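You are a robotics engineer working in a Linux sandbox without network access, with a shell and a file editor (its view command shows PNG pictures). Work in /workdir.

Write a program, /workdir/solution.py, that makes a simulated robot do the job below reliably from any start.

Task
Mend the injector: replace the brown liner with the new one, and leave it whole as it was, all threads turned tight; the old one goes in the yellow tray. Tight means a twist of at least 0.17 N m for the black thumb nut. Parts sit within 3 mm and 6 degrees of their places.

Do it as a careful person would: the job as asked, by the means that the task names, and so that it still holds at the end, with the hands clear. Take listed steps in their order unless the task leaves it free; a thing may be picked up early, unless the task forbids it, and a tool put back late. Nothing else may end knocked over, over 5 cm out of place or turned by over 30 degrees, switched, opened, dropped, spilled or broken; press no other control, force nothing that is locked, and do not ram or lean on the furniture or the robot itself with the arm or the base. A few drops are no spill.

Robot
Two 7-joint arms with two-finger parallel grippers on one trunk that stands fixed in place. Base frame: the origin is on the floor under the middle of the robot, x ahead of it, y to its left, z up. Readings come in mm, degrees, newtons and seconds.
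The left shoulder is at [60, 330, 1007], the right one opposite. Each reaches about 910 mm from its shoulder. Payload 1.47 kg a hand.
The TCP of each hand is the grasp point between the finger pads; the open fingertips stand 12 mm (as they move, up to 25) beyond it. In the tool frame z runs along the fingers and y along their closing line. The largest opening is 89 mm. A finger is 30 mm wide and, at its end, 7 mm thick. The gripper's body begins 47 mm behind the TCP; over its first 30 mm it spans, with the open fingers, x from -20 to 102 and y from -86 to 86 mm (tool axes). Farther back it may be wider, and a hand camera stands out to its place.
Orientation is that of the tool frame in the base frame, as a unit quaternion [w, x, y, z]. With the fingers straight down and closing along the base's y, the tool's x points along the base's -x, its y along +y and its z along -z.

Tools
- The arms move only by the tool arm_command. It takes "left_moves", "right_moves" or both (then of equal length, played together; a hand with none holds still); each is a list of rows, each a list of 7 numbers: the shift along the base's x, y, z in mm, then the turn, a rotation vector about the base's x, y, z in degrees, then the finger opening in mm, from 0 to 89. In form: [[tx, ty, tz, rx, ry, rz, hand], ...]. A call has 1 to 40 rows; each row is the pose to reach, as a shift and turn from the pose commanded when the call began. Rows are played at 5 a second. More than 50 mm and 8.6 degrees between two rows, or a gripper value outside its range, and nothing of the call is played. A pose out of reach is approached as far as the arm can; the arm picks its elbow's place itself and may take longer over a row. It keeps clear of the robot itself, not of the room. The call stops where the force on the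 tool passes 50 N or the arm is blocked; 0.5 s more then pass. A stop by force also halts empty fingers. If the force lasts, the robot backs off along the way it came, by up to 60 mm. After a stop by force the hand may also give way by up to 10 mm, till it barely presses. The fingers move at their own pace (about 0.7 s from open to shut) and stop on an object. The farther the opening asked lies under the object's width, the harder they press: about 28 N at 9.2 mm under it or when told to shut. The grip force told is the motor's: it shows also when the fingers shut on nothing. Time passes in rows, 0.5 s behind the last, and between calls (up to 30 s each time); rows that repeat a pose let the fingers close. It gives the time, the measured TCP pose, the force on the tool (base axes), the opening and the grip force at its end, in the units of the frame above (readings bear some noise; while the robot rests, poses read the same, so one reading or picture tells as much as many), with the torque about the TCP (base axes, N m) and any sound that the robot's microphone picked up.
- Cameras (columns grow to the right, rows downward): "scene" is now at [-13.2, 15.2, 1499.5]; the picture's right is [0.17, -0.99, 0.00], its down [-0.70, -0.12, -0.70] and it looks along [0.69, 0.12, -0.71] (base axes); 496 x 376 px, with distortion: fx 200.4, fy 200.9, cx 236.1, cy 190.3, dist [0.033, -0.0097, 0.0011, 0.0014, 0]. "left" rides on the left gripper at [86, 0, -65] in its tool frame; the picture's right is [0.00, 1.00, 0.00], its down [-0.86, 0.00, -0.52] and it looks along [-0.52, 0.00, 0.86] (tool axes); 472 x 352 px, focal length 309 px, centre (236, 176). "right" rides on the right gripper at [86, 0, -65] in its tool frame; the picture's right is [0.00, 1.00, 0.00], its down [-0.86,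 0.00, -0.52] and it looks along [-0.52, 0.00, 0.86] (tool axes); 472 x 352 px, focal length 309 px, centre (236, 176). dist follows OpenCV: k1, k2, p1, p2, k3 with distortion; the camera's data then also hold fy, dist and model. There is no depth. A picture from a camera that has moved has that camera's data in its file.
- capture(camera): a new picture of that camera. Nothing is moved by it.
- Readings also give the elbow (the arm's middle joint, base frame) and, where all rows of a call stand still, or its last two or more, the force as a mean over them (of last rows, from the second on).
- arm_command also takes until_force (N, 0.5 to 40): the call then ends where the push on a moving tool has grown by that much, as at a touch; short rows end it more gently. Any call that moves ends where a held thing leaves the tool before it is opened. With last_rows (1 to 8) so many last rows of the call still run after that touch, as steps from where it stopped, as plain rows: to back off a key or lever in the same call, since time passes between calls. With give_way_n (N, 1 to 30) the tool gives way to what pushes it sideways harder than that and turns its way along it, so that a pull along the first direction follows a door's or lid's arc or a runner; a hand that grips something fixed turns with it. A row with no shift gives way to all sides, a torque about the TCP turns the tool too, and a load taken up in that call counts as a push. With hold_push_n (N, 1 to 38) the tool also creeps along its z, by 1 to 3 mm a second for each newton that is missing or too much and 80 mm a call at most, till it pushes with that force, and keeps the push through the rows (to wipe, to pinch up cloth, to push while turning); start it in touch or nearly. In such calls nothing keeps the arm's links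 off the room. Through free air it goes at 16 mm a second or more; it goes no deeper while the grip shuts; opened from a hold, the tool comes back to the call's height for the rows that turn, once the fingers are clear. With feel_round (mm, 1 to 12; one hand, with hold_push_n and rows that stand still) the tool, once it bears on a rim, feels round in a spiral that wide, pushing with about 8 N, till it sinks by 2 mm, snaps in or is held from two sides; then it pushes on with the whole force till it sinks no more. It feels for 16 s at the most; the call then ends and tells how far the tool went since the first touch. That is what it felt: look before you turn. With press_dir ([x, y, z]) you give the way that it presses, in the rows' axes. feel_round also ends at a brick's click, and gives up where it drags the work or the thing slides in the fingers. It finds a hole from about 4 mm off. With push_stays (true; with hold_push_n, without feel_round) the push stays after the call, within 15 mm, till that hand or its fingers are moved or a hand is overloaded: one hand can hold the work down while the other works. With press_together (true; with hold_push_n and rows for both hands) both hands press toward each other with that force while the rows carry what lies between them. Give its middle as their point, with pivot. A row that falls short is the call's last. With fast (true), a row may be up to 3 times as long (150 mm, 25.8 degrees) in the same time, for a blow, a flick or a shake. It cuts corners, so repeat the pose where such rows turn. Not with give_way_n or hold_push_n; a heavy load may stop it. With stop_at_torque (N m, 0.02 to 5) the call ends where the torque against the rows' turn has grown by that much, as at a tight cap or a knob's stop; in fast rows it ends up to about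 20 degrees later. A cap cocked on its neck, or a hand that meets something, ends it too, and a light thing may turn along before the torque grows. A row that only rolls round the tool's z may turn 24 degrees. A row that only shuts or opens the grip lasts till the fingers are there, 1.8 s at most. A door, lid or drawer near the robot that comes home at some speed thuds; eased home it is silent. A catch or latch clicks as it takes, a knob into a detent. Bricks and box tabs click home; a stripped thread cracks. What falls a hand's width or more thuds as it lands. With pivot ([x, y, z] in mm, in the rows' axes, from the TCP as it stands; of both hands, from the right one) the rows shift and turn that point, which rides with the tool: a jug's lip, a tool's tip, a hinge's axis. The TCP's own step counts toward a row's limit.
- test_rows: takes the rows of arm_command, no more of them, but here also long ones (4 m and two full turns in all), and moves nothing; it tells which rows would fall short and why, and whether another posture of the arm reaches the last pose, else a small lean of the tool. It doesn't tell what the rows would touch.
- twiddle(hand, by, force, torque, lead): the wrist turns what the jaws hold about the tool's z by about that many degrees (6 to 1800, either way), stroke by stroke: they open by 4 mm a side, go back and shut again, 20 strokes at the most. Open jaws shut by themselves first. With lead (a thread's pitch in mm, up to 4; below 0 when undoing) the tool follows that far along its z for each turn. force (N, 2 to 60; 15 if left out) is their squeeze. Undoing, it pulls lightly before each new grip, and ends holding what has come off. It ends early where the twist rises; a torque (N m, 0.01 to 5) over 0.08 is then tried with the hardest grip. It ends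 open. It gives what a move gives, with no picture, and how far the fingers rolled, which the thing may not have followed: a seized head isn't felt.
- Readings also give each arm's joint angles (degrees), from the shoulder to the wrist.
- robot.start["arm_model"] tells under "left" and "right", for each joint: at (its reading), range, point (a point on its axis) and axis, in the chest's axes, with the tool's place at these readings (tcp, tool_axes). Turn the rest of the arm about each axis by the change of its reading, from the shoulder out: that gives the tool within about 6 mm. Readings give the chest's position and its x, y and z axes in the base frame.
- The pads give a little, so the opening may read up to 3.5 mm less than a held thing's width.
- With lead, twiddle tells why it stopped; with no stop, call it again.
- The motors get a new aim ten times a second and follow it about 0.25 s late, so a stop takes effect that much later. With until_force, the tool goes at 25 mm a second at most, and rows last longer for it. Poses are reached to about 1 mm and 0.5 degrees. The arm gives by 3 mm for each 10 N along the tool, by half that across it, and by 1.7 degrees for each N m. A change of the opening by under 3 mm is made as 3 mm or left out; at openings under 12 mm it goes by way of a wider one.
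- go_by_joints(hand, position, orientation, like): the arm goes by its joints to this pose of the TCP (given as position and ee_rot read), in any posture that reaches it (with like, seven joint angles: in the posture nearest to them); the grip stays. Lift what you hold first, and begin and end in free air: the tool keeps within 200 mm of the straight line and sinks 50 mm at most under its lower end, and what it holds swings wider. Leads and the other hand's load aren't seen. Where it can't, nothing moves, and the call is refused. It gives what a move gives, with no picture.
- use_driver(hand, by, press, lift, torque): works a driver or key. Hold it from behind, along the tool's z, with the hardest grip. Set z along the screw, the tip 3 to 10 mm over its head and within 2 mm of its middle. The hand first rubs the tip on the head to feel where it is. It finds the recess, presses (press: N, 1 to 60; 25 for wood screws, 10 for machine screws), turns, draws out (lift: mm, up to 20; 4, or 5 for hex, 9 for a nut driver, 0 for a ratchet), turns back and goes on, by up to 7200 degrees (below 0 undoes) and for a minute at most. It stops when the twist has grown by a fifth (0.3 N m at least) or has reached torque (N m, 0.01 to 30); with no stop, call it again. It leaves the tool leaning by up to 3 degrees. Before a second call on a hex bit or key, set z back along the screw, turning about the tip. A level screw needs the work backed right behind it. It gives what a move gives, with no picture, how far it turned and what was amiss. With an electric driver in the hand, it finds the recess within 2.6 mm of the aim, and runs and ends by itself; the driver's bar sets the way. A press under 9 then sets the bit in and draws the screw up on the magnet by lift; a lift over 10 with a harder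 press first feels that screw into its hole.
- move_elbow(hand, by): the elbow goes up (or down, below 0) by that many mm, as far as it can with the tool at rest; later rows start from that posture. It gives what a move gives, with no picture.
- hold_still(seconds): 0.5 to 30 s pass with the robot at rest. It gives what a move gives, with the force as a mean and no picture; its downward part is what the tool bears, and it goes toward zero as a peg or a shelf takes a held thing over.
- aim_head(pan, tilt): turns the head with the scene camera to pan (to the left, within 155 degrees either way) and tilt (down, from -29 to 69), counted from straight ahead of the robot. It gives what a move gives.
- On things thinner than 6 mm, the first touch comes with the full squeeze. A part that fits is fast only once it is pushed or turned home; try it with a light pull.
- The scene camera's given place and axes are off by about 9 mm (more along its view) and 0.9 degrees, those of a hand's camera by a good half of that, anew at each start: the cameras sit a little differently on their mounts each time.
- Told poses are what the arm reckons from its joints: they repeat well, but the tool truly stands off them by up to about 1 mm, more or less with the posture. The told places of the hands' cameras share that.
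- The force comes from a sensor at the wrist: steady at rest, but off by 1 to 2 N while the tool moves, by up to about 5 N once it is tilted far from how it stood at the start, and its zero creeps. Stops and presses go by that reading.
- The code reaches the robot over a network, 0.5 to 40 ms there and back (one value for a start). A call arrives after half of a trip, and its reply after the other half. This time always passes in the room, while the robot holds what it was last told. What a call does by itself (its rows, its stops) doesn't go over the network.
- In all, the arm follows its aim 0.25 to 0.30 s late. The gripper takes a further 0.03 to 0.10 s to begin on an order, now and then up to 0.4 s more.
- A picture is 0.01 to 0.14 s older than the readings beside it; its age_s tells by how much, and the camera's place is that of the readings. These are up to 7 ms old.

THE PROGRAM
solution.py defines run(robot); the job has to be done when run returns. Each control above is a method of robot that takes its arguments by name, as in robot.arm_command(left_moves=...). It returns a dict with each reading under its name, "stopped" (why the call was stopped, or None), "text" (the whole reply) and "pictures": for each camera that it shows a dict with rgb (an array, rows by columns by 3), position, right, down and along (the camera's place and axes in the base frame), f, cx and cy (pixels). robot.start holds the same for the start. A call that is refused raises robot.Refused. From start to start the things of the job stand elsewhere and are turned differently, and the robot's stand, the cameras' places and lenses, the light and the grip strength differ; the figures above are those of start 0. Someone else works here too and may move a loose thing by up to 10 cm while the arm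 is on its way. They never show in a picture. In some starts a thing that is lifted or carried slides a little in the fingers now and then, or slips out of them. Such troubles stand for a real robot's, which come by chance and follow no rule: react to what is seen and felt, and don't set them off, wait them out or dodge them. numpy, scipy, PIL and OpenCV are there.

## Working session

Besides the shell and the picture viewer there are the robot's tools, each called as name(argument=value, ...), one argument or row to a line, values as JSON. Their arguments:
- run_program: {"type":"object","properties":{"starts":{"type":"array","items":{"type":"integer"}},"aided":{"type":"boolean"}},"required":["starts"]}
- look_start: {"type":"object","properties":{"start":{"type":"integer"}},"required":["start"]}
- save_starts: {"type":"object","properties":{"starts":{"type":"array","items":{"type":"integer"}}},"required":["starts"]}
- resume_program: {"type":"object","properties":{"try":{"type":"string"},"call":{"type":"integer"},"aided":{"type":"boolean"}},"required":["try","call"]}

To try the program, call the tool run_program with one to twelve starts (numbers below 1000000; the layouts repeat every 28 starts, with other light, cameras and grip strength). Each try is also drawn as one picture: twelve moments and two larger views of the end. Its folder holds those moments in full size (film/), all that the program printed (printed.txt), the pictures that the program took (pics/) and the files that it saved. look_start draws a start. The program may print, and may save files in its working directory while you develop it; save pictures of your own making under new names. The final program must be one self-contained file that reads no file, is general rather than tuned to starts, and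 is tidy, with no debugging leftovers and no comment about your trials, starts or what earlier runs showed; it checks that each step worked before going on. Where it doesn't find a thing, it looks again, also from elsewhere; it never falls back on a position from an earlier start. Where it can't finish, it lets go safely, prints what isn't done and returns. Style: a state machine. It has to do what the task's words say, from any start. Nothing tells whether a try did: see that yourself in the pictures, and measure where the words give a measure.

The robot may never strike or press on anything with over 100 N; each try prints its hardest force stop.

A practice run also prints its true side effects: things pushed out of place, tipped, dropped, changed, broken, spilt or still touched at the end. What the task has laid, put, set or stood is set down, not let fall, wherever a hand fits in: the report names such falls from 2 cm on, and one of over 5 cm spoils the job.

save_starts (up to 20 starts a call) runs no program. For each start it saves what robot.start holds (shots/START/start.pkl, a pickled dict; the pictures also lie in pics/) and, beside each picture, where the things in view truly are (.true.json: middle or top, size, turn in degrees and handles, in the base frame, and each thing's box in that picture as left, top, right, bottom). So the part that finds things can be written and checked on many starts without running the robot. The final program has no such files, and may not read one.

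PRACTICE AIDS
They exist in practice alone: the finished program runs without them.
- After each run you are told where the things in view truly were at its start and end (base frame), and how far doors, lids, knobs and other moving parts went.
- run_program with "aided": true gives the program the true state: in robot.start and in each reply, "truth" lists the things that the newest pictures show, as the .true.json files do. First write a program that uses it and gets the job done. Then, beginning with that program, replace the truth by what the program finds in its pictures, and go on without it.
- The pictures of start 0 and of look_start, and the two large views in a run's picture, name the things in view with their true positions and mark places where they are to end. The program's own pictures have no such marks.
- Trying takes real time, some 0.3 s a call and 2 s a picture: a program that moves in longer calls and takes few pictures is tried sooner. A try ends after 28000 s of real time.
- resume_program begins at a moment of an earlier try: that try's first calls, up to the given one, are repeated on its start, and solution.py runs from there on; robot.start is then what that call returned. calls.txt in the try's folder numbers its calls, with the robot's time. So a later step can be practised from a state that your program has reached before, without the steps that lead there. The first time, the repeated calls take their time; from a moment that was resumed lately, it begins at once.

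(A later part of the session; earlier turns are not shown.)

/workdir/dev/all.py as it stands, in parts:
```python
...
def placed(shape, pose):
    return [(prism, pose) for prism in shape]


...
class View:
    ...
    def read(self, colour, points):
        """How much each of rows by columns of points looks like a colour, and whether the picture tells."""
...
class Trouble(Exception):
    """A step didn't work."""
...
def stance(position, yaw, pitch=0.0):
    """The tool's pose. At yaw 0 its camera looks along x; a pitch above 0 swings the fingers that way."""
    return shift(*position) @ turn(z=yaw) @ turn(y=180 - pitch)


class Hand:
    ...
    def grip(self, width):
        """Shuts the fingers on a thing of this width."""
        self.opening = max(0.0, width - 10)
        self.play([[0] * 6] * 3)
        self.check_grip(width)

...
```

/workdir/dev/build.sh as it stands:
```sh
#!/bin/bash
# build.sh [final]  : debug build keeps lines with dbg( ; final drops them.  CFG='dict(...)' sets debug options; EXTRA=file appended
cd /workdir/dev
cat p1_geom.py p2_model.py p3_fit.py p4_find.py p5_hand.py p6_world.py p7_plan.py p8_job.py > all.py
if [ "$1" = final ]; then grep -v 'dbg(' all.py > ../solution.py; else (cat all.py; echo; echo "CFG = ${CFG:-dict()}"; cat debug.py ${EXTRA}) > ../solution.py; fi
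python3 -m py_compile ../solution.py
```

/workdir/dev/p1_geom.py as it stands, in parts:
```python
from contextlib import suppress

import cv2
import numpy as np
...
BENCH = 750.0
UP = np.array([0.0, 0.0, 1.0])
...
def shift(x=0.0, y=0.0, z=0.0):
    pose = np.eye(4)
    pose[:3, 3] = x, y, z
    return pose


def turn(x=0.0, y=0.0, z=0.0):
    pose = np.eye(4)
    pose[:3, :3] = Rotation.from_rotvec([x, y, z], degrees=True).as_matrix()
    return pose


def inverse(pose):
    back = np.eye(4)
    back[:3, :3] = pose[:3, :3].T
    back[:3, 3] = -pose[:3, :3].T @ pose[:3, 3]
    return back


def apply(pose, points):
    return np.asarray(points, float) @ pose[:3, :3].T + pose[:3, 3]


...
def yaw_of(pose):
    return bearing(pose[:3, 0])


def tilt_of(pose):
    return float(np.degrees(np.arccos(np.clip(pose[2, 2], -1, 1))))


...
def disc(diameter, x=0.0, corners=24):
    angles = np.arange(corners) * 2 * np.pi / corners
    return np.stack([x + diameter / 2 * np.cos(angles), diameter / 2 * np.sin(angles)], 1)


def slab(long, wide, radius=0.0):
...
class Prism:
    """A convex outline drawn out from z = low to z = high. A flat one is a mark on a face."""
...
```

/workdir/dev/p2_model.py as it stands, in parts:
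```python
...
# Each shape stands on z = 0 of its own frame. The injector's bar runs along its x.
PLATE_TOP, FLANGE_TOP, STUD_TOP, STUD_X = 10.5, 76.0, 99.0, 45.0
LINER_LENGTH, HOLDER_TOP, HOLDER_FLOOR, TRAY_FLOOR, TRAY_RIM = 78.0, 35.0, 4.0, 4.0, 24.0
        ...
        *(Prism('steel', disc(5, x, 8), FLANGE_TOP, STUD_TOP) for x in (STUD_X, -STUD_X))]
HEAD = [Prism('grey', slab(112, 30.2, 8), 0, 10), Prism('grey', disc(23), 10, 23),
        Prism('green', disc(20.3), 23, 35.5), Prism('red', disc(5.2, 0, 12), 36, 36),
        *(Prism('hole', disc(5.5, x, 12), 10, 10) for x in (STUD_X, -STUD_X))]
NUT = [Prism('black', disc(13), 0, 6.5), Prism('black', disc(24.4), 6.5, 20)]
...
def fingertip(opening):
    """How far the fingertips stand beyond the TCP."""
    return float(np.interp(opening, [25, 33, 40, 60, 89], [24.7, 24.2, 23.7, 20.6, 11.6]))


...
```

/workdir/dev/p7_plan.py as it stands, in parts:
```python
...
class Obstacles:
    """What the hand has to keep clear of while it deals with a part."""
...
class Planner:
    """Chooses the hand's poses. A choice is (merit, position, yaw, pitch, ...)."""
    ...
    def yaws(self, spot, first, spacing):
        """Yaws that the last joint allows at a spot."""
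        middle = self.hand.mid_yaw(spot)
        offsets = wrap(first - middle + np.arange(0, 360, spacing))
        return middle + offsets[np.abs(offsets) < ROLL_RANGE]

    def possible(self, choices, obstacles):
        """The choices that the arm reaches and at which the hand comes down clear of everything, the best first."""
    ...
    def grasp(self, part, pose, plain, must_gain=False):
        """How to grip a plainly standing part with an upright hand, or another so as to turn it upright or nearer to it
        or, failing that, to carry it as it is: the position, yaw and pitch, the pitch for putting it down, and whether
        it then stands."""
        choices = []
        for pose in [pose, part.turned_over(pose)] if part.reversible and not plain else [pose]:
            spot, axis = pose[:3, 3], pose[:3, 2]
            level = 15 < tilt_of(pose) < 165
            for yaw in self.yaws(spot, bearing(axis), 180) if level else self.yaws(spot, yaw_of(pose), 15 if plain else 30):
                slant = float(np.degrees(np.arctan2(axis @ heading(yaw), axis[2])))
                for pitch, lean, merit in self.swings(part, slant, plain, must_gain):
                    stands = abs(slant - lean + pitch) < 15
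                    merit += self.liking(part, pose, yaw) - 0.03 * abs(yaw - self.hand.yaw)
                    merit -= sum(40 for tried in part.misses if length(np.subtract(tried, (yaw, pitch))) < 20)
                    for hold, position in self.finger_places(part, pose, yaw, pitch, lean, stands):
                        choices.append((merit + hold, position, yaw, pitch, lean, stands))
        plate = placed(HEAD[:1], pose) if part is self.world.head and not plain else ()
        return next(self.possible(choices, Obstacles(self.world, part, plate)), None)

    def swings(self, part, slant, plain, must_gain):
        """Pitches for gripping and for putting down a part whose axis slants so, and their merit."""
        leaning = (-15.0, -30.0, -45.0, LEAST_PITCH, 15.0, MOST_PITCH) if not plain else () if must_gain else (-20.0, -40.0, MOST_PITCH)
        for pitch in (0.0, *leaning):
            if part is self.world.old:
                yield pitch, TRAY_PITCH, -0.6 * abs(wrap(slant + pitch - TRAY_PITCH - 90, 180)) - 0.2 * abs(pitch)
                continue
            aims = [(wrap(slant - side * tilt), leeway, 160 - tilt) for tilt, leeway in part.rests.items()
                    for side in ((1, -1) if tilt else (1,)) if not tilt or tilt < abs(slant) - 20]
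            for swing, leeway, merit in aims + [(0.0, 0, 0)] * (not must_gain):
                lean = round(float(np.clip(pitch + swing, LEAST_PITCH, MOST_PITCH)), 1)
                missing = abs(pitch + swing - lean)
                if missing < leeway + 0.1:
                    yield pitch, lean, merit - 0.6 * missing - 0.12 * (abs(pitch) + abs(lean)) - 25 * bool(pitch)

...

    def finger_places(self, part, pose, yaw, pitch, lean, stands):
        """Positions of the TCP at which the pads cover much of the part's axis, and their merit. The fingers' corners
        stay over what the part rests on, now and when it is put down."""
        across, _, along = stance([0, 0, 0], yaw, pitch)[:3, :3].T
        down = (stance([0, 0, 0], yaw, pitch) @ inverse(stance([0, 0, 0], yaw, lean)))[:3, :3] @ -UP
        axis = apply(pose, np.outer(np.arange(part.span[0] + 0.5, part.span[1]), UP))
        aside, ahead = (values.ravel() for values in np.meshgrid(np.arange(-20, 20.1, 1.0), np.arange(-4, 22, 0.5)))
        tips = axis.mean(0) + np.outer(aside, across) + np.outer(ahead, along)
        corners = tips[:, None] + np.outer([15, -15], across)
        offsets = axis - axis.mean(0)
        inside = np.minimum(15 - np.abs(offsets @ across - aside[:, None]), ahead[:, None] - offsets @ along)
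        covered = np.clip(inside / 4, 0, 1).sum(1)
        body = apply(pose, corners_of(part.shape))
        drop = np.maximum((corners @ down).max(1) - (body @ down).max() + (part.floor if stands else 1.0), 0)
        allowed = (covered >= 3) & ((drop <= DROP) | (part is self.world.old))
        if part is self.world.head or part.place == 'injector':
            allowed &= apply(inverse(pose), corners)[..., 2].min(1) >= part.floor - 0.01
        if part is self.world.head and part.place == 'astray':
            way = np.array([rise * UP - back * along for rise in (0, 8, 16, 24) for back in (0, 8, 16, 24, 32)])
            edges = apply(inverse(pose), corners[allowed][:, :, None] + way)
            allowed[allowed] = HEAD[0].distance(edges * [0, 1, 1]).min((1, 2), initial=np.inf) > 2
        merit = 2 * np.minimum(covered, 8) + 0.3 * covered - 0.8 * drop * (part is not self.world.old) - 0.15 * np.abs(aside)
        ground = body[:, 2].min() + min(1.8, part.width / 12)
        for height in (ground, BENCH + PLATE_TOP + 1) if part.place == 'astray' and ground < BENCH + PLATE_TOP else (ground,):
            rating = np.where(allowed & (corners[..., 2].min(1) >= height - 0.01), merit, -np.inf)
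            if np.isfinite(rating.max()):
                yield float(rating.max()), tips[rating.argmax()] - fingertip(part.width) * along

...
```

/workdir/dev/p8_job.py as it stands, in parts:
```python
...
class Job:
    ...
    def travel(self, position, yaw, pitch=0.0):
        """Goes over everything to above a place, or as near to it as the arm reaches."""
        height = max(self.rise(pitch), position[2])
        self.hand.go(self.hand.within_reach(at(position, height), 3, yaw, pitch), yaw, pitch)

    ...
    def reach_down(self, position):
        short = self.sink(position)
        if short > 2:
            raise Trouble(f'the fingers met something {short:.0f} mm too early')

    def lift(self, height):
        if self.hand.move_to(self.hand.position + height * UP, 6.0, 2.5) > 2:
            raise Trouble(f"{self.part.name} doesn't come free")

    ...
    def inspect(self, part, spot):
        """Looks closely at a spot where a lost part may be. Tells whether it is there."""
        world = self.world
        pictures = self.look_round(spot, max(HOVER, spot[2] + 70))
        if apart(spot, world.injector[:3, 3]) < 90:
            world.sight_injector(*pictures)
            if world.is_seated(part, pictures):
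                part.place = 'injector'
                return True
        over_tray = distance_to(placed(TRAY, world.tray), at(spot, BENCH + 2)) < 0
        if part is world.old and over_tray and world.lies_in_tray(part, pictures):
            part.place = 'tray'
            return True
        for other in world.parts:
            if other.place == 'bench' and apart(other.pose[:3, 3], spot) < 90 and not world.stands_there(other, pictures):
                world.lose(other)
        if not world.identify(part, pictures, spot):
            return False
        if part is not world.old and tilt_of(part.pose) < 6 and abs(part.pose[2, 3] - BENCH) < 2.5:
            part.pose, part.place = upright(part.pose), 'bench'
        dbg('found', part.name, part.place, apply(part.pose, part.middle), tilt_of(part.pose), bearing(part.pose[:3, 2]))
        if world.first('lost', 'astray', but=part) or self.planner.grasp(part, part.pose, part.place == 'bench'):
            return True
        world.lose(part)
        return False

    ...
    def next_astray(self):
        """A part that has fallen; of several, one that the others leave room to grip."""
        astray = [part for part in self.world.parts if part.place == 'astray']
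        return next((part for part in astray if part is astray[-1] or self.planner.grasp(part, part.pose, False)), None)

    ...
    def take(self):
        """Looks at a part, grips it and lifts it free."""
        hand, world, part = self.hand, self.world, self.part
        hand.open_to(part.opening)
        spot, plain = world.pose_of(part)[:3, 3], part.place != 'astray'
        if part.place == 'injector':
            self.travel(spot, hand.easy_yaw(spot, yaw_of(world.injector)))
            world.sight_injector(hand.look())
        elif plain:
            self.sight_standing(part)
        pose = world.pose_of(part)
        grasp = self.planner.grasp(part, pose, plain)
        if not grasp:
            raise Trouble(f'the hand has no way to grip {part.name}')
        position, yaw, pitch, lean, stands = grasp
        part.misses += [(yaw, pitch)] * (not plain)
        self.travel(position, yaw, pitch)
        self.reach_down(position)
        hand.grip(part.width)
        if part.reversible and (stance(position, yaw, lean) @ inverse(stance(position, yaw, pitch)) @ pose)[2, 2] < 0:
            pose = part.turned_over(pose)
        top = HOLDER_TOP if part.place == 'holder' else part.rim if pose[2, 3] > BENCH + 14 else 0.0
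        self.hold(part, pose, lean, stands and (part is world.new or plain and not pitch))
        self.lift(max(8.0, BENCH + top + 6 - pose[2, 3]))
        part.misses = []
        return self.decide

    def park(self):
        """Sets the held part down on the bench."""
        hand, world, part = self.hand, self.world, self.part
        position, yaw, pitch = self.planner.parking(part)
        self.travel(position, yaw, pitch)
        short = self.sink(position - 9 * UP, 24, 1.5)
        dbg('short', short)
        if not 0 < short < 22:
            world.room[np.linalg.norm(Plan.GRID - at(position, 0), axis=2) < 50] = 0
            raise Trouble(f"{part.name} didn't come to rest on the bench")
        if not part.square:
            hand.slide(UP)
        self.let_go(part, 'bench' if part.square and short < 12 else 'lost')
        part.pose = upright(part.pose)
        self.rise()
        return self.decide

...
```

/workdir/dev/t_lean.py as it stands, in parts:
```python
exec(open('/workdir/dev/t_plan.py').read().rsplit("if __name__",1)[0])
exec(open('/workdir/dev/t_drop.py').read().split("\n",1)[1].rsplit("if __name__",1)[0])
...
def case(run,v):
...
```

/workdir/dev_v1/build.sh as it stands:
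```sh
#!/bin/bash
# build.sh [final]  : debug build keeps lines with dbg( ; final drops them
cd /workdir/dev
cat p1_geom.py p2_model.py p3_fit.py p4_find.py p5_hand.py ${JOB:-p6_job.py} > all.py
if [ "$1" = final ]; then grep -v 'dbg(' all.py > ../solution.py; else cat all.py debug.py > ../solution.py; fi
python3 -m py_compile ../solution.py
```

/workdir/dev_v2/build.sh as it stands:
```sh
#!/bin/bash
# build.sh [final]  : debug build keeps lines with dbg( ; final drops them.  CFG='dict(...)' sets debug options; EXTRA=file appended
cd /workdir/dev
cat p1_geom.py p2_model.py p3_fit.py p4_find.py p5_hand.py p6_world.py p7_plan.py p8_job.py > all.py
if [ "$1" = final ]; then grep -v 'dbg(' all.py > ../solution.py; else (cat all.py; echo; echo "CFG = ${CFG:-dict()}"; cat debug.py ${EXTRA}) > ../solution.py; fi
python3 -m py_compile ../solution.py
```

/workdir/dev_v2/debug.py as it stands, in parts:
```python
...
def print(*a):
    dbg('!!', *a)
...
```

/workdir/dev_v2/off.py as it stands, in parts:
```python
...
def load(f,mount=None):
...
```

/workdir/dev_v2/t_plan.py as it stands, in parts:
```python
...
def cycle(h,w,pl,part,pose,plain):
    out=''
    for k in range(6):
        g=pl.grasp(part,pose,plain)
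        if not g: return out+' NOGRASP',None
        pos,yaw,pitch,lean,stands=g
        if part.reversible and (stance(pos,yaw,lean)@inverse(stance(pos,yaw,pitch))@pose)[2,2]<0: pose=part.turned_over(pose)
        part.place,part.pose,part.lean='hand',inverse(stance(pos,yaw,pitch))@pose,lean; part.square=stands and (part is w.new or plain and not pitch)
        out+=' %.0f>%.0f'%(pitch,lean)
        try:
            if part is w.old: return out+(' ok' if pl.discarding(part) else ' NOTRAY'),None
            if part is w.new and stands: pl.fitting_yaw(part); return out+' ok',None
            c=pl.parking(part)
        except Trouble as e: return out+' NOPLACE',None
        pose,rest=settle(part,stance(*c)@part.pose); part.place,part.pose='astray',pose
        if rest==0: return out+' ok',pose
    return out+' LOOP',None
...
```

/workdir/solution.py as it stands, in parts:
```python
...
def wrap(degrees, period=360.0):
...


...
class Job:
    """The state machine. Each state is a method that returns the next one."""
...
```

View /tmp/a.png

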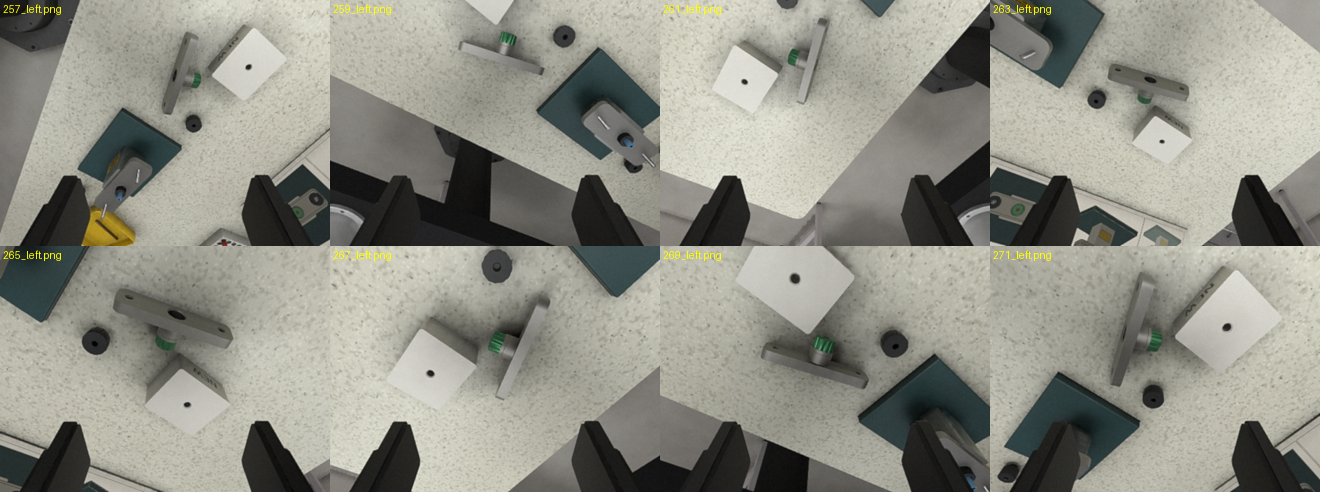

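```bash
cd /workdir/dev; python3 - <<'E'
def sub(f,a,b):
    s=open(f).read(); assert s.count(a)==1,(f,a,s.count(a)); open(f,'w').write(s.replace(a,b))
sub('p2_model.py',"PLATE_TOP, FLANGE_TOP, STUD_TOP, STUD_X = 10.5, 76.0, 99.0, 45.0","PLATE_TOP, FLANGE_TOP, STUD_TOP, STUD_X, BAR_THICK = 10.5, 76.0, 99.0, 45.0, 10.0")
sub('p2_model.py',"HEAD = [Prism('grey', slab(112, 30.2, 8), 0, 10), Prism('grey', disc(23), 10, 23),","HEAD = [Prism('grey', slab(112, 30.2, 8), 0, BAR_THICK), Prism('grey', disc(23), BAR_THICK, 23),")
sub('p2_model.py',"disc(5.5, x, 12), 10, 10)","disc(5.5, x, 12), BAR_THICK, BAR_THICK)")
sub('p7_plan.py','''    def swings(self''','''    def bar_grasp(self, part):
        """The position, yaw and pitch for gripping the head by its bar, beside the neck, if it lies on its side."""
        pose, choices = part.pose, []
        if part is not self.world.head or abs(pose[2, 1]) < 0.55:
            return None
        for yaw in self.yaws(pose[:3, 3], yaw_of(pose), 180):
            for x, depth, pitch in product((32, -32, 42, -42, 52, -52), (4, -2, -7), (0.0, -20.0, 20.0, -40.0)):
                tips = apply(pose, [x, 0, BAR_THICK / 2]) + (15 * abs(np.sin(np.radians(pitch))) - depth) * UP
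                position = tips - fingertip(BAR_THICK) * stance(tips, yaw, pitch)[:3, 2]
                choices.append((2 * depth - 0.7 * abs(x) - abs(pitch) - 0.03 * abs(yaw - self.hand.yaw), position, yaw, pitch))
        return next(self.possible(choices, Obstacles(self.world, part, placed(HEAD[1:3], pose))), None)

    def can_grip(self, part):
        return self.grasp(part, part.pose, part.place == 'bench') or self.bar_grasp(part)

    def swings(self''')
sub('p1_geom.py',"from contextlib import suppress\n","from contextlib import suppress\nfrom itertools import product\n")
sub('p8_job.py',"self.planner.grasp(part, part.pose, part.place == 'bench'):","self.planner.can_grip(part):")
sub('p8_job.py',"self.planner.grasp(part, part.pose, False)), None)","self.planner.can_grip(part)), None)")
sub('p8_job.py',"""        if not grasp:
            raise Trouble(f'the hand has no way to grip {part.name}')
""","""        if not grasp and part.place == 'astray':
            return self.take_by_bar
        if not grasp:
            raise Trouble(f'the hand has no way to grip {part.name}')
""")
sub('p8_job.py','''    def park(self):''','''    def take_by_bar(self):
        """Takes the lying head by its bar, where its neck can't be got at, to lay it down in a better place."""
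        hand, part = self.hand, self.part
        grasp = self.planner.bar_grasp(part)
        if not grasp:
            raise Trouble(f'the hand has no way to grip {part.name}')
        self.travel(*grasp)
        self.reach_down(grasp[0])
        hand.grip(BAR_THICK)
        slant = np.degrees(np.arctan(part.pose[2, 2] / part.pose[2, 1]))
        pose = part.pose @ shift(z=BAR_THICK / 2) @ turn(x=slant) @ shift(z=-BAR_THICK / 2)
        part.pose, part.place, part.lean, part.square = inverse(hand.pose) @ pose, 'hand', grasp[2], False
        self.lift(20)
        return self.decide

    def park(self):''')
s=open('t_plan.py').read()
s=s.replace("""        if not g: return out+' NOGRASP',None
        pos,yaw,pitch,lean,stands=g
""","""        if not g:
            part.pose=pose; g=pl.bar_grasp(part) if part is w.head else None
            if not g: return out+' NOGRASP',None
            slant=np.degrees(np.arctan(pose[2,2]/pose[2,1])); out+=' BAR(x%.0f z%.0f)'%(apply(inverse(pose),g[0])[0],g[0][2]-BENCH-24.7); pose=pose@shift(z=5)@turn(x=slant)@shift(z=-5); out+='t%.0f'%tilt_of(pose)
            g=(*g,g[2],False)
        pos,yaw,pitch,lean,stands=g
""")
open('t_plan.py','w').write(s)
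E
cat > t_lean2.py <<'E'
exec(open('/workdir/dev/t_lean.py').read().rsplit("if __name__",1)[0])
for run,v,pose in pickle.load(open('/workdir/tmp/lean.pkl','rb')):
    h,w,pl,pics,t=case(run,v); part=w.head; part.place,part.pose='astray',pose; t0=time.time()
    print(run,cycle(h,w,pl,part,pose,False)[0],time.time()-t0)
E
python3 t_lean2.py; export OMP_NUM_THREADS=1; (timeout 500 python3 t_head.py 0 2 5 9 > /tmp/g0.txt 2>&1 & timeout 500 python3 t_head.py 11 14 20 24 > /tmp/g1.txt 2>&1; wait); cat /tmp/g0.txt /tmp/g1.txt | cut -c1-120
```

```text
024_start99  BAR(x-38 z14)t90 0>0 0>-60 ok 1.2674098014831543
023_start94  BAR(x-28 z16)t90 0>0 0>-60 ok 3.561008930206299
start 0 back 898.0 inj [670.21 250.36 750.  ]
parked [630. 440. 750.]
    0>-60 ok 1s r562 d23 
    0>-60 ok 1s r556 d55 
    BAR(x-42 z12)t90 0>0 0>-60 ok 2s r590 d6 
    0>-60 ok 1s r586 d4 
    -15>-15 0>-60 ok 2s r596 d9 
    -60>30 ok 1s r580 d6 
    0>-60 ok 1s r544 d22 
    BAR(x42 z12)t90 0>0 0>-60 ok 2s r536 d24 
    0>0 0>-60 ok 2s r565 d18 
    -15>-15 0>-60 ok 2s r594 d19 
start 2 back 819.8 inj [732.84 203.57 750.  ]
parked [610.  80. 750.]
    0>0 -45>30 ok 3s r656 d43 
    0>-60 ok 2s r644 d7 
    0>-60 ok 2s r583 d43 
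    0>-60 ok 2s r574 d33 
    BAR(x52 z12)t90 0>0 0>-60 ok 3s r629 d14 
    -60>30 ok 2s r677 d22 
    0>-60 ok 2s r587 d14 
    0>0 -45>30 ok 2s r700 d24 
    0>-60 ok 2s r515 d36 
    -15>-15 0>-60 ok 3s r559 d8 
start 5 back 788.0 inj [550.48  15.   750.  ]
parked [540. 190. 750.]
    0>-60 ok 2s r479 d7 
    -60>30 ok 2s r498 d25 
    0>-60 ok 2s r479 d41 
    0>0 0>-60 ok 3s r474 d15 
    0>-60 ok 2s r466 d39 
    -60>30 ok 1s r449 d70 
    -60>30 ok 1s r467 d28 
    BAR(x-42 z12)t90 0>0 0>-60 ok 2s r491 d11 
    0>0 0>-60 ok 3s r496 d21 
    -15>-15 0>-60 ok 3s r502 d2 
start 9 back 866.0 inj [575.77 119.97 750.  ]
parked [670. 200. 750.]
    0>-60 ok 3s r670 d16 
    0>0 -45>30 ok 4s r632 d26 
    0>0 -45>30 ok 4s r625 d27 
    0>-60 ok 3s r628 d22 
    0>-60 ok 3s r693 d67 
    15>15 -45>30 ok 4s r592 d10 
    0>0 -45>30 ok 4s r635 d17 
    0>0 -45>30 ok 4s r675 d29 
    0>0 -45>30 ok 3s r684 d30 
    0>-60 ok 3s r628 d6 
start 11 back 807.8 inj [650.46 209.09 750.  ]
parked [560. 280. 750.]
    0>0 0>-60 ok 2s r500 d20 
    -15>-15 0>-60 ok 1s r470 d15 
    -15>-15 0>-60 ok 2s r433 d67 
    -30>30 ok 1s r475 d40 
    0>0 0>-60 ok 2s r503 d23 
    -60>30 ok 1s r515 d7 
    -60>30 ok 1s r526 d15 
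    0>-60 ok 1s r529 d3 
    0>-60 ok 1s r483 d44 
    0>-60 ok 1s r536 d8 
start 14 back 879.8 inj [636.28 -35.94 750.  ]
parked [580. 120. 750.]
    0>-60 ok 3s r584 d6 
    -60>30 ok 3s r562 d43 
    0>-60 ok 3s r542 d34 
    0>-60 ok 3s r575 d11 
    -60>30 ok 3s r552 d41 
    0>-60 ok 3s r562 d13 
    0>-60 ok 2s r544 d12 
    BAR(x-40 z15)t90 -20>-20 -60>30 ok 5s r598 d5 
    0>0 0>-60 ok 3s r554 d6 
    -60>30 ok 3s r589 d5 
start 20 back 874.0 inj [667.12  74.73 750.  ]
parked [580. 170. 750.]
    BAR(x-42 z12)t90 0>0 0>-60 ok 2s r540 d16 
    -60>30 ok 1s r535 d13 
    -60>30 ok 1s r530 d5 
    0>-60 ok 1s r535 d15 
    0>-60 ok 1s r547 d7 
    0>-60 ok 1s r508 d56 
    0>0 0>0 0>0 0>0 0>0 0>0 LOOP 4s r511 d19 
    BAR(x42 z12)t90 0>0 -30>30 ok 2s r494 d33 
    BAR(x40 z15)t90 -20>-20 -30>30 ok 2s r550 d25 
    -60>30 ok 1s r511 d63 
start 24 back 778.0 inj [661.37  24.02 750.  ]
parked [640. 190. 750.]
    0>0 0>-60 ok 3s r637 d40 
    -15>-15 0>-60 ok 4s r605 d27 
    0>-60 ok 2s r554 d10 
    0>0 0>-60 ok 3s r589 d19 
    -30>30 ok 2s r663 d22 
    BAR(x32 z12)t90 0>0 0>-60 ok 3s r638 d19 
    0>0 0>-60 ok 3s r620 d7 
    BAR(x42 z12)t90 0>0 0>-60 ok 3s r570 d5 
    0>-60 ok 2s r636 d13 
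    BAR(x-32 z12)t90 0>0 0>-60 ok 3s r664 d14 
```

```bash
cd /workdir/dev; python3 - <<'E'
def sub(f,a,b):
    s=open(f).read(); assert s.count(a)==1,(f,a,s.count(a)); open(f,'w').write(s.replace(a,b))
sub('p7_plan.py',"self.finger_places(part, pose, yaw, pitch, lean, stands):","self.finger_places(part, pose, plain, yaw, pitch, lean, stands):")
sub('p7_plan.py',"def finger_places(self, part, pose, yaw,","def finger_places(self, part, pose, plain, yaw,")
sub('p7_plan.py',"if part is self.world.head and part.place == 'astray':","if part is self.world.head and not plain:")
sub('p7_plan.py',"if part.place == 'astray' and ground <","if not plain and ground <")
sub('p7_plan.py',"product((32, -32, 42, -42, 52, -52)","product((33, -33, 42, -42, 51, -51)")
sub('p7_plan.py',"2 * depth - 0.7 * abs(x)","3 * depth - 1.6 * abs(x)")
E
cat > x_bar.py <<'E'

_X = dict(laid=False, bar=False)
_liking, _grasp, _park, _bar = Planner.liking, Planner.grasp, Job.park, Job.take_by_bar
def liking(self, part, pose, yaw):
    if part is self.world.head and not _X['laid']: return 100.0 * (abs(wrap(yaw - yaw_of(pose) - 90, 180)) < 5)
    return _liking(self, part, pose, yaw)
def grasp(self, part, pose, plain, must_gain=False):
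    if part is self.world.head and part.place == 'astray' and not _X['bar'] and not must_gain and self.bar_grasp(part): return None
    return _grasp(self, part, pose, plain, must_gain)
def park(self):
    if self.part is self.world.head and not _X['laid']:
        _X['laid'] = True; self.part.lean, self.part.square = -60.0, False
        Planner.grasp = lambda *a: True
    try: return _park(self)
    finally: Planner.grasp = grasp
def take_by_bar(self):
    _X['bar'] = True
    return _bar(self)
Planner.liking, Planner.grasp, Job.park, Job.take_by_bar = liking, grasp, park, take_by_bar
E
python3 t_head.py 20 | cut -c1-100; CFG="dict(cap=1500, until='w.ring.place==\"hand\"')" EXTRA=x_bar.py ./build.sh
```

```text
start 20 back 874.0 inj [667.12  74.73 750.  ]
parked [580. 170. 750.]
    BAR(x-33 z12)t90 0>0 0>-60 ok 2s r540 d16 
    -60>30 ok 1s r535 d13 
    -60>30 ok 1s r530 d5 
    0>-60 ok 1s r535 d15 
    0>-60 ok 1s r547 d7 
    0>-60 ok 1s r508 d56 
    0>0 -60>30 ok 2s r511 d19 
    BAR(x33 z12)t90 0>0 -30>30 ok 2s r494 d33 
    BAR(x41 z15)t90 -20>-20 -30>30 ok 2s r550 d25 
    -60>30 ok 1s r511 d63 
```

run_program(
  starts=[0,5,9,11,20,103],
  aided=true,
)

```text
start 0: the program ran to its end; ended at 340 s after 149 calls; force stops 0; side effects: split seal is still touched; picture: runs/026_start0/film.png
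truly, at the start (base frame, mm): injector body middle [670.0, 250.0, 799.0], turned -100.0 degrees; new liner middle [742.0, 424.0, 793.0], turned -76.0 degrees; injector head middle [670.0, 250.0, 844.0], turned -100.0 degrees; black thumb nut middle [678.0, 294.0, 846.0], turned -100.0 degrees; black thumb nut middle [662.0, 206.0, 846.0], turned -100.0 degrees; split scrap top [714.0, 18.0, 754.0], turned -89.0 degrees; yellow tray middle [714.0, 18.0, 762.0], turned -89.0 degrees; liner holder middle [742.0, 424.0, 767.0], turned -76.0 degrees
truly, at the end (base frame, mm): injector body middle [670.0, 250.0, 799.0], turned -100.0 degrees; new liner middle [742.0, 424.0, 793.0], turned -76.0 degrees; graphite seal ring middle [670.0, 250.0, 854.0], turned -100.0 degrees; injector head middle [674.0, 465.0, 768.0], turned -121.0 degrees; black thumb nut middle [650.0, 130.0, 760.0], turned 47.0 degrees; black thumb nut middle [660.0, 379.0, 760.0], turned -175.0 degrees; brown liner middle [670.0, 250.0, 805.0], turned -100.0 degrees; split scrap top [714.0, 18.0, 754.0], turned -89.0 degrees; liner holder middle [742.0, 424.0, 767.0], turned -76.0 degrees; yellow tray middle [714.0, 18.0, 762.0], turned -89.0 degrees; injector leaflet middle [1036.0, 409.0, 883.0], turned -91.0 degrees; preparation rack middle [990.0, 50.0, 761.0], turned -90.0 degrees; headspace vial middle [955.0, -60.0, 787.0], turned -90.0 degrees
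enough

start 5: the program ran to its end; ended at 338 s after 145 calls; force stops 0; side effects: split seal is still touched; picture: runs/026_start5/film.png
truly, at the start (base frame, mm): injector body middle [549.0, 16.0, 799.0], turned -120.0 degrees; new liner middle [631.0, 223.0, 793.0], turned -82.0 degrees; injector head middle [549.0, 16.0, 844.0], turned -120.0 degrees; black thumb nut middle [571.0, 55.0, 846.0], turned -120.0 degrees; black thumb nut middle [526.0, -23.0, 846.0], turned -120.0 degrees; split scrap top [642.0, -209.0, 754.0], turned -83.0 degrees; liner holder middle [631.0, 223.0, 767.0], turned -82.0 degrees; yellow tray middle [642.0, -209.0, 762.0], turned -83.0 degrees
truly, at the end (base frame, mm): injector body middle [549.0, 15.0, 799.0], turned -120.0 degrees; new liner middle [631.0, 223.0, 793.0], turned -82.0 degrees; graphite seal ring middle [550.0, 15.0, 854.0], turned -120.0 degrees; injector head middle [507.0, 152.0, 768.0], turned -112.0 degrees; black thumb nut middle [559.0, 150.0, 760.0], turned -110.0 degrees; black thumb nut middle [639.0, -40.0, 760.0], turned 13.0 degrees; brown liner middle [549.0, 15.0, 805.0], turned -120.0 degrees; split scrap top [642.0, -209.0, 754.0], turned -83.0 degrees; liner holder middle [631.0, 223.0, 767.0], turned -82.0 degrees; yellow tray middle [642.0, -209.0, 762.0], turned -83.0 degrees; injector leaflet middle [889.0, 187.0, 883.0], turned -88.0 degrees; preparation rack middle [890.0, -150.0, 761.0], turned -90.0 degrees; headspace vial middle [855.0, -260.0, 787.0], turned -90.0 degrees
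enough

start 9: the program ran to its end; ended at 327 s after 143 calls; force stops 0; side effects: split seal is still touched; picture: runs/026_start9/film.png
truly, at the start (base frame, mm): injector body middle [576.0, 119.0, 799.0], turned -69.0 degrees; new liner middle [670.0, 362.0, 793.0], turned -82.0 degrees; injector head middle [576.0, 119.0, 844.0], turned -69.0 degrees; black thumb nut middle [560.0, 161.0, 846.0], turned -69.0 degrees; black thumb nut middle [592.0, 77.0, 846.0], turned -69.0 degrees; split scrap top [626.0, -100.0, 754.0], turned -82.0 degrees; yellow tray middle [626.0, -100.0, 762.0], turned -82.0 degrees; liner holder middle [670.0, 362.0, 767.0], turned -82.0 degrees
truly, at the end (base frame, mm): injector body middle [576.0, 120.0, 799.0], turned -69.0 degrees; new liner middle [670.0, 362.0, 793.0], turned -82.0 degrees; graphite seal ring middle [576.0, 121.0, 855.0], turned -69.0 degrees; injector head middle [571.0, 280.0, 768.0], turned 63.0 degrees; black thumb nut middle [600.0, -1.0, 760.0], turned 98.0 degrees; black thumb nut middle [682.0, 140.0, 760.0], turned -172.0 degrees; brown liner middle [576.0, 120.0, 805.0], turned -69.0 degrees; split scrap top [626.0, -100.0, 754.0], turned -82.0 degrees; yellow tray middle [626.0, -100.0, 762.0], turned -82.0 degrees; liner holder middle [670.0, 362.0, 767.0], turned -82.0 degrees; preparation rack middle [940.0, 0.0, 761.0], turned -90.0 degrees; headspace cap middle [905.0, -110.0, 821.0], turned -90.0 degrees; headspace vial middle [905.0, -110.0, 787.0], turned -90.0 degrees; headspace cap middle [913.0, -162.0, 821.0], turned -90.0 degrees; injector leaflet middle [970.0, 343.0, 883.0], turned -86.0 degrees
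enough

start 11: the program ran to its end; ended at 327 s after 142 calls; force stops 0; side effects: split seal is still touched; picture: runs/026_start11/film.png
truly, at the start (base frame, mm): injector body middle [651.0, 209.0, 799.0], turned -142.0 degrees; new liner middle [671.0, 353.0, 793.0], turned -90.0 degrees; injector head middle [651.0, 209.0, 844.0], turned -142.0 degrees; black thumb nut middle [686.0, 237.0, 846.0], turned -142.0 degrees; black thumb nut middle [615.0, 182.0, 846.0], turned -142.0 degrees; split scrap top [683.0, -38.0, 754.0], turned -75.0 degrees; liner holder middle [671.0, 353.0, 767.0], turned -90.0 degrees; yellow tray middle [683.0, -38.0, 762.0], turned -75.0 degrees
truly, at the end (base frame, mm): injector body middle [650.0, 210.0, 799.0], turned -143.0 degrees; new liner middle [671.0, 353.0, 793.0], turned -90.0 degrees; graphite seal ring middle [650.0, 210.0, 855.0], turned -143.0 degrees; injector head middle [603.0, 379.0, 768.0], turned -106.0 degrees; black thumb nut middle [591.0, 89.0, 760.0], turned 22.0 degrees; black thumb nut middle [681.0, 99.0, 760.0], turned 59.0 degrees; brown liner middle [650.0, 210.0, 805.0], turned -143.0 degrees; split scrap top [683.0, -38.0, 754.0], turned -75.0 degrees; liner holder middle [671.0, 353.0, 767.0], turned -90.0 degrees; yellow tray middle [683.0, -38.0, 762.0], turned -75.0 degrees; injector leaflet middle [915.0, 369.0, 883.0], turned -85.0 degrees; preparation rack middle [940.0, 0.0, 761.0], turned -90.0 degrees; headspace vial middle [905.0, -110.0, 787.0], turned -90.0 degrees
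enough

start 20: the program ran to its end; ended at 351 s after 155 calls; force stops 0; side effects: split seal is still touched; picture: runs/026_start20/film.png
truly, at the start (base frame, mm): injector body middle [695.0, 62.0, 799.0], turned -59.0 degrees; new liner middle [691.0, 269.0, 793.0], turned -89.0 degrees; injector head middle [695.0, 62.0, 844.0], turned -59.0 degrees; black thumb nut middle [672.0, 101.0, 846.0], turned -59.0 degrees; black thumb nut middle [718.0, 23.0, 846.0], turned -59.0 degrees; split scrap top [631.0, -173.0, 754.0], turned -99.0 degrees; liner holder middle [691.0, 269.0, 767.0], turned -89.0 degrees; yellow tray middle [631.0, -173.0, 762.0], turned -99.0 degrees
truly, at the end (base frame, mm): injector body middle [660.0, 78.0, 799.0], turned -59.0 degrees; new liner middle [691.0, 269.0, 793.0], turned -89.0 degrees; graphite seal ring middle [660.0, 78.0, 854.0], turned -59.0 degrees; injector head middle [608.0, 254.0, 768.0], turned 82.0 degrees; black thumb nut middle [571.0, 20.0, 760.0], turned 46.0 degrees; black thumb nut middle [600.0, -31.0, 760.0], turned 93.0 degrees; brown liner middle [660.0, 78.0, 805.0], turned -59.0 degrees; split scrap top [631.0, -173.0, 754.0], turned -99.0 degrees; liner holder middle [691.0, 269.0, 767.0], turned -89.0 degrees; yellow tray middle [631.0, -173.0, 762.0], turned -99.0 degrees; preparation rack middle [940.0, -100.0, 761.0], turned -90.0 degrees; injector leaflet middle [976.0, 273.0, 883.0], turned -89.0 degrees; headspace cap middle [905.0, -210.0, 821.0], turned -90.0 degrees; headspace vial middle [905.0, -210.0, 787.0], turned -90.0 degrees; headspace cap middle [913.0, -262.0, 821.0], turned -90.0 degrees; headspace vial middle [913.0, -262.0, 787.0], turned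 -90.0 degrees
enough

start 103: the program ran to its end; ended at 321 s after 142 calls; force stops 0; side effects: split seal is still touched; picture: runs/026_start103/film.png
truly, at the start (base frame, mm): injector body middle [575.0, 40.0, 799.0], turned -97.0 degrees; new liner middle [633.0, 271.0, 793.0], turned -96.0 degrees; injector head middle [575.0, 40.0, 844.0], turned -97.0 degrees; black thumb nut middle [581.0, 85.0, 846.0], turned -97.0 degrees; black thumb nut middle [570.0, -5.0, 846.0], turned -97.0 degrees; split scrap top [609.0, -172.0, 754.0], turned -118.0 degrees; liner holder middle [633.0, 271.0, 767.0], turned -96.0 degrees; yellow tray middle [609.0, -172.0, 762.0], turned -118.0 degrees
truly, at the end (base frame, mm): injector body middle [575.0, 40.0, 799.0], turned -97.0 degrees; graphite seal ring middle [575.0, 40.0, 855.0], turned -97.0 degrees; injector head middle [530.0, 174.0, 768.0], turned -152.0 degrees; black thumb nut middle [631.0, 160.0, 760.0], turned 160.0 degrees; black thumb nut middle [530.0, -81.0, 760.0], turned 79.0 degrees; brown liner middle [575.0, 40.0, 805.0], turned -97.0 degrees; split scrap top [609.0, -172.0, 754.0], turned -118.0 degrees; yellow tray middle [609.0, -172.0, 762.0], turned -118.0 degrees; liner holder middle [633.0, 271.0, 767.0], turned -96.0 degrees; preparation rack middle [890.0, -100.0, 761.0], turned -90.0 degrees; headspace vial middle [855.0, -210.0, 787.0], turned -90.0 degrees; injector leaflet middle [925.0, 252.0, 883.0], turned -90.0 degrees; headspace vial middle [863.0, -262.0, 787.0], turned -90.0 degrees
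enough
```

```bash
cd /workdir; ls; ls dev; ls runs | tail -5; cat dev/build.sh; cat dev/sum.sh; cat dev/x_bar.py
```

```text
__pycache__
dev
dev_v1
dev_v2
final_v1.py
final_v2.py
pics
runs
shots
solution.py
start0
tmp
all.py
base.py
build.sh
debug.py
mont.py
off.py
ortho.py
p1_geom.py
p2_model.py
p3_fit.py
p4_find.py
p5_hand.py
p6_world.py
p7_plan.py
p8_job.py
sum.sh
t_again.py
t_again2.py
t_all.py
t_all.sh
t_cal.py
t_dims.py
t_drop.py
t_ep.py
t_head.py
t_ident.py
t_lean.py
t_lean2.py
t_model.py
t_park.py
t_plan.py
t_room.py
t_see.py
t_specks.py
t_tray.py
t_tray2.py
t_why.py
t_x.py
x_bar.py
x_calib.py
x_drop.py
x_loose.py
026_start103
026_start11
026_start20
026_start5
026_start9
#!/bin/bash
# build.sh [final]  : debug build keeps lines with dbg( ; final drops them.  CFG='dict(...)' sets debug options; EXTRA=file appended
cd /workdir/dev
cat p1_geom.py p2_model.py p3_fit.py p4_find.py p5_hand.py p6_world.py p7_plan.py p8_job.py > all.py
if [ "$1" = final ]; then grep -v 'dbg(' all.py > ../solution.py; else (cat all.py; echo; echo "CFG = ${CFG:-dict()}"; cat debug.py ${EXTRA}) > ../solution.py; fi
python3 -m py_compile ../solution.py
#!/bin/bash
# sum.sh RUN [starts] : drops, finds and troubles of each start
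r=$1; shift
for d in $(if [ $# = 0 ]; then ls -d /workdir/runs/${r}_start*; else for s in $@; do echo /workdir/runs/${r}_start$s; done; fi); do echo "${d##*start}: $(grep 'found\|!!' $d/log.txt | sed 's/^\[\([0-9]*\) [0-9]*s v\([0-9]*\)\]/\1v\2/; s/the //g; s/it slipped out of fingers/slip/; s/!! //; s/found //; s/\.[0-9]*//g; s/  */ /g' | cut -c1-70 | tr '\n' '|')"; done

_X = dict(laid=False, bar=False)
_liking, _grasp, _park, _bar = Planner.liking, Planner.grasp, Job.park, Job.take_by_bar
def liking(self, part, pose, yaw):
    if part is self.world.head and not _X['laid']: return 100.0 * (abs(wrap(yaw - yaw_of(pose) - 90, 180)) < 5)
    return _liking(self, part, pose, yaw)
def grasp(self, part, pose, plain, must_gain=False):
    if part is self.world.head and part.place == 'astray' and not _X['bar'] and not must_gain and self.bar_grasp(part): return None
    return _grasp(self, part, pose, plain, must_gain)
def park(self):
    if self.part is self.world.head and not _X['laid']:
        _X['laid'] = True; self.part.lean, self.part.square = -60.0, False
        Planner.grasp = lambda *a: True
    try: return _park(self)
    finally: Planner.grasp = grasp
def take_by_bar(self):
    _X['bar'] = True
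    return _bar(self)
Planner.liking, Planner.grasp, Job.park, Job.take_by_bar = liking, grasp, park, take_by_bar
```

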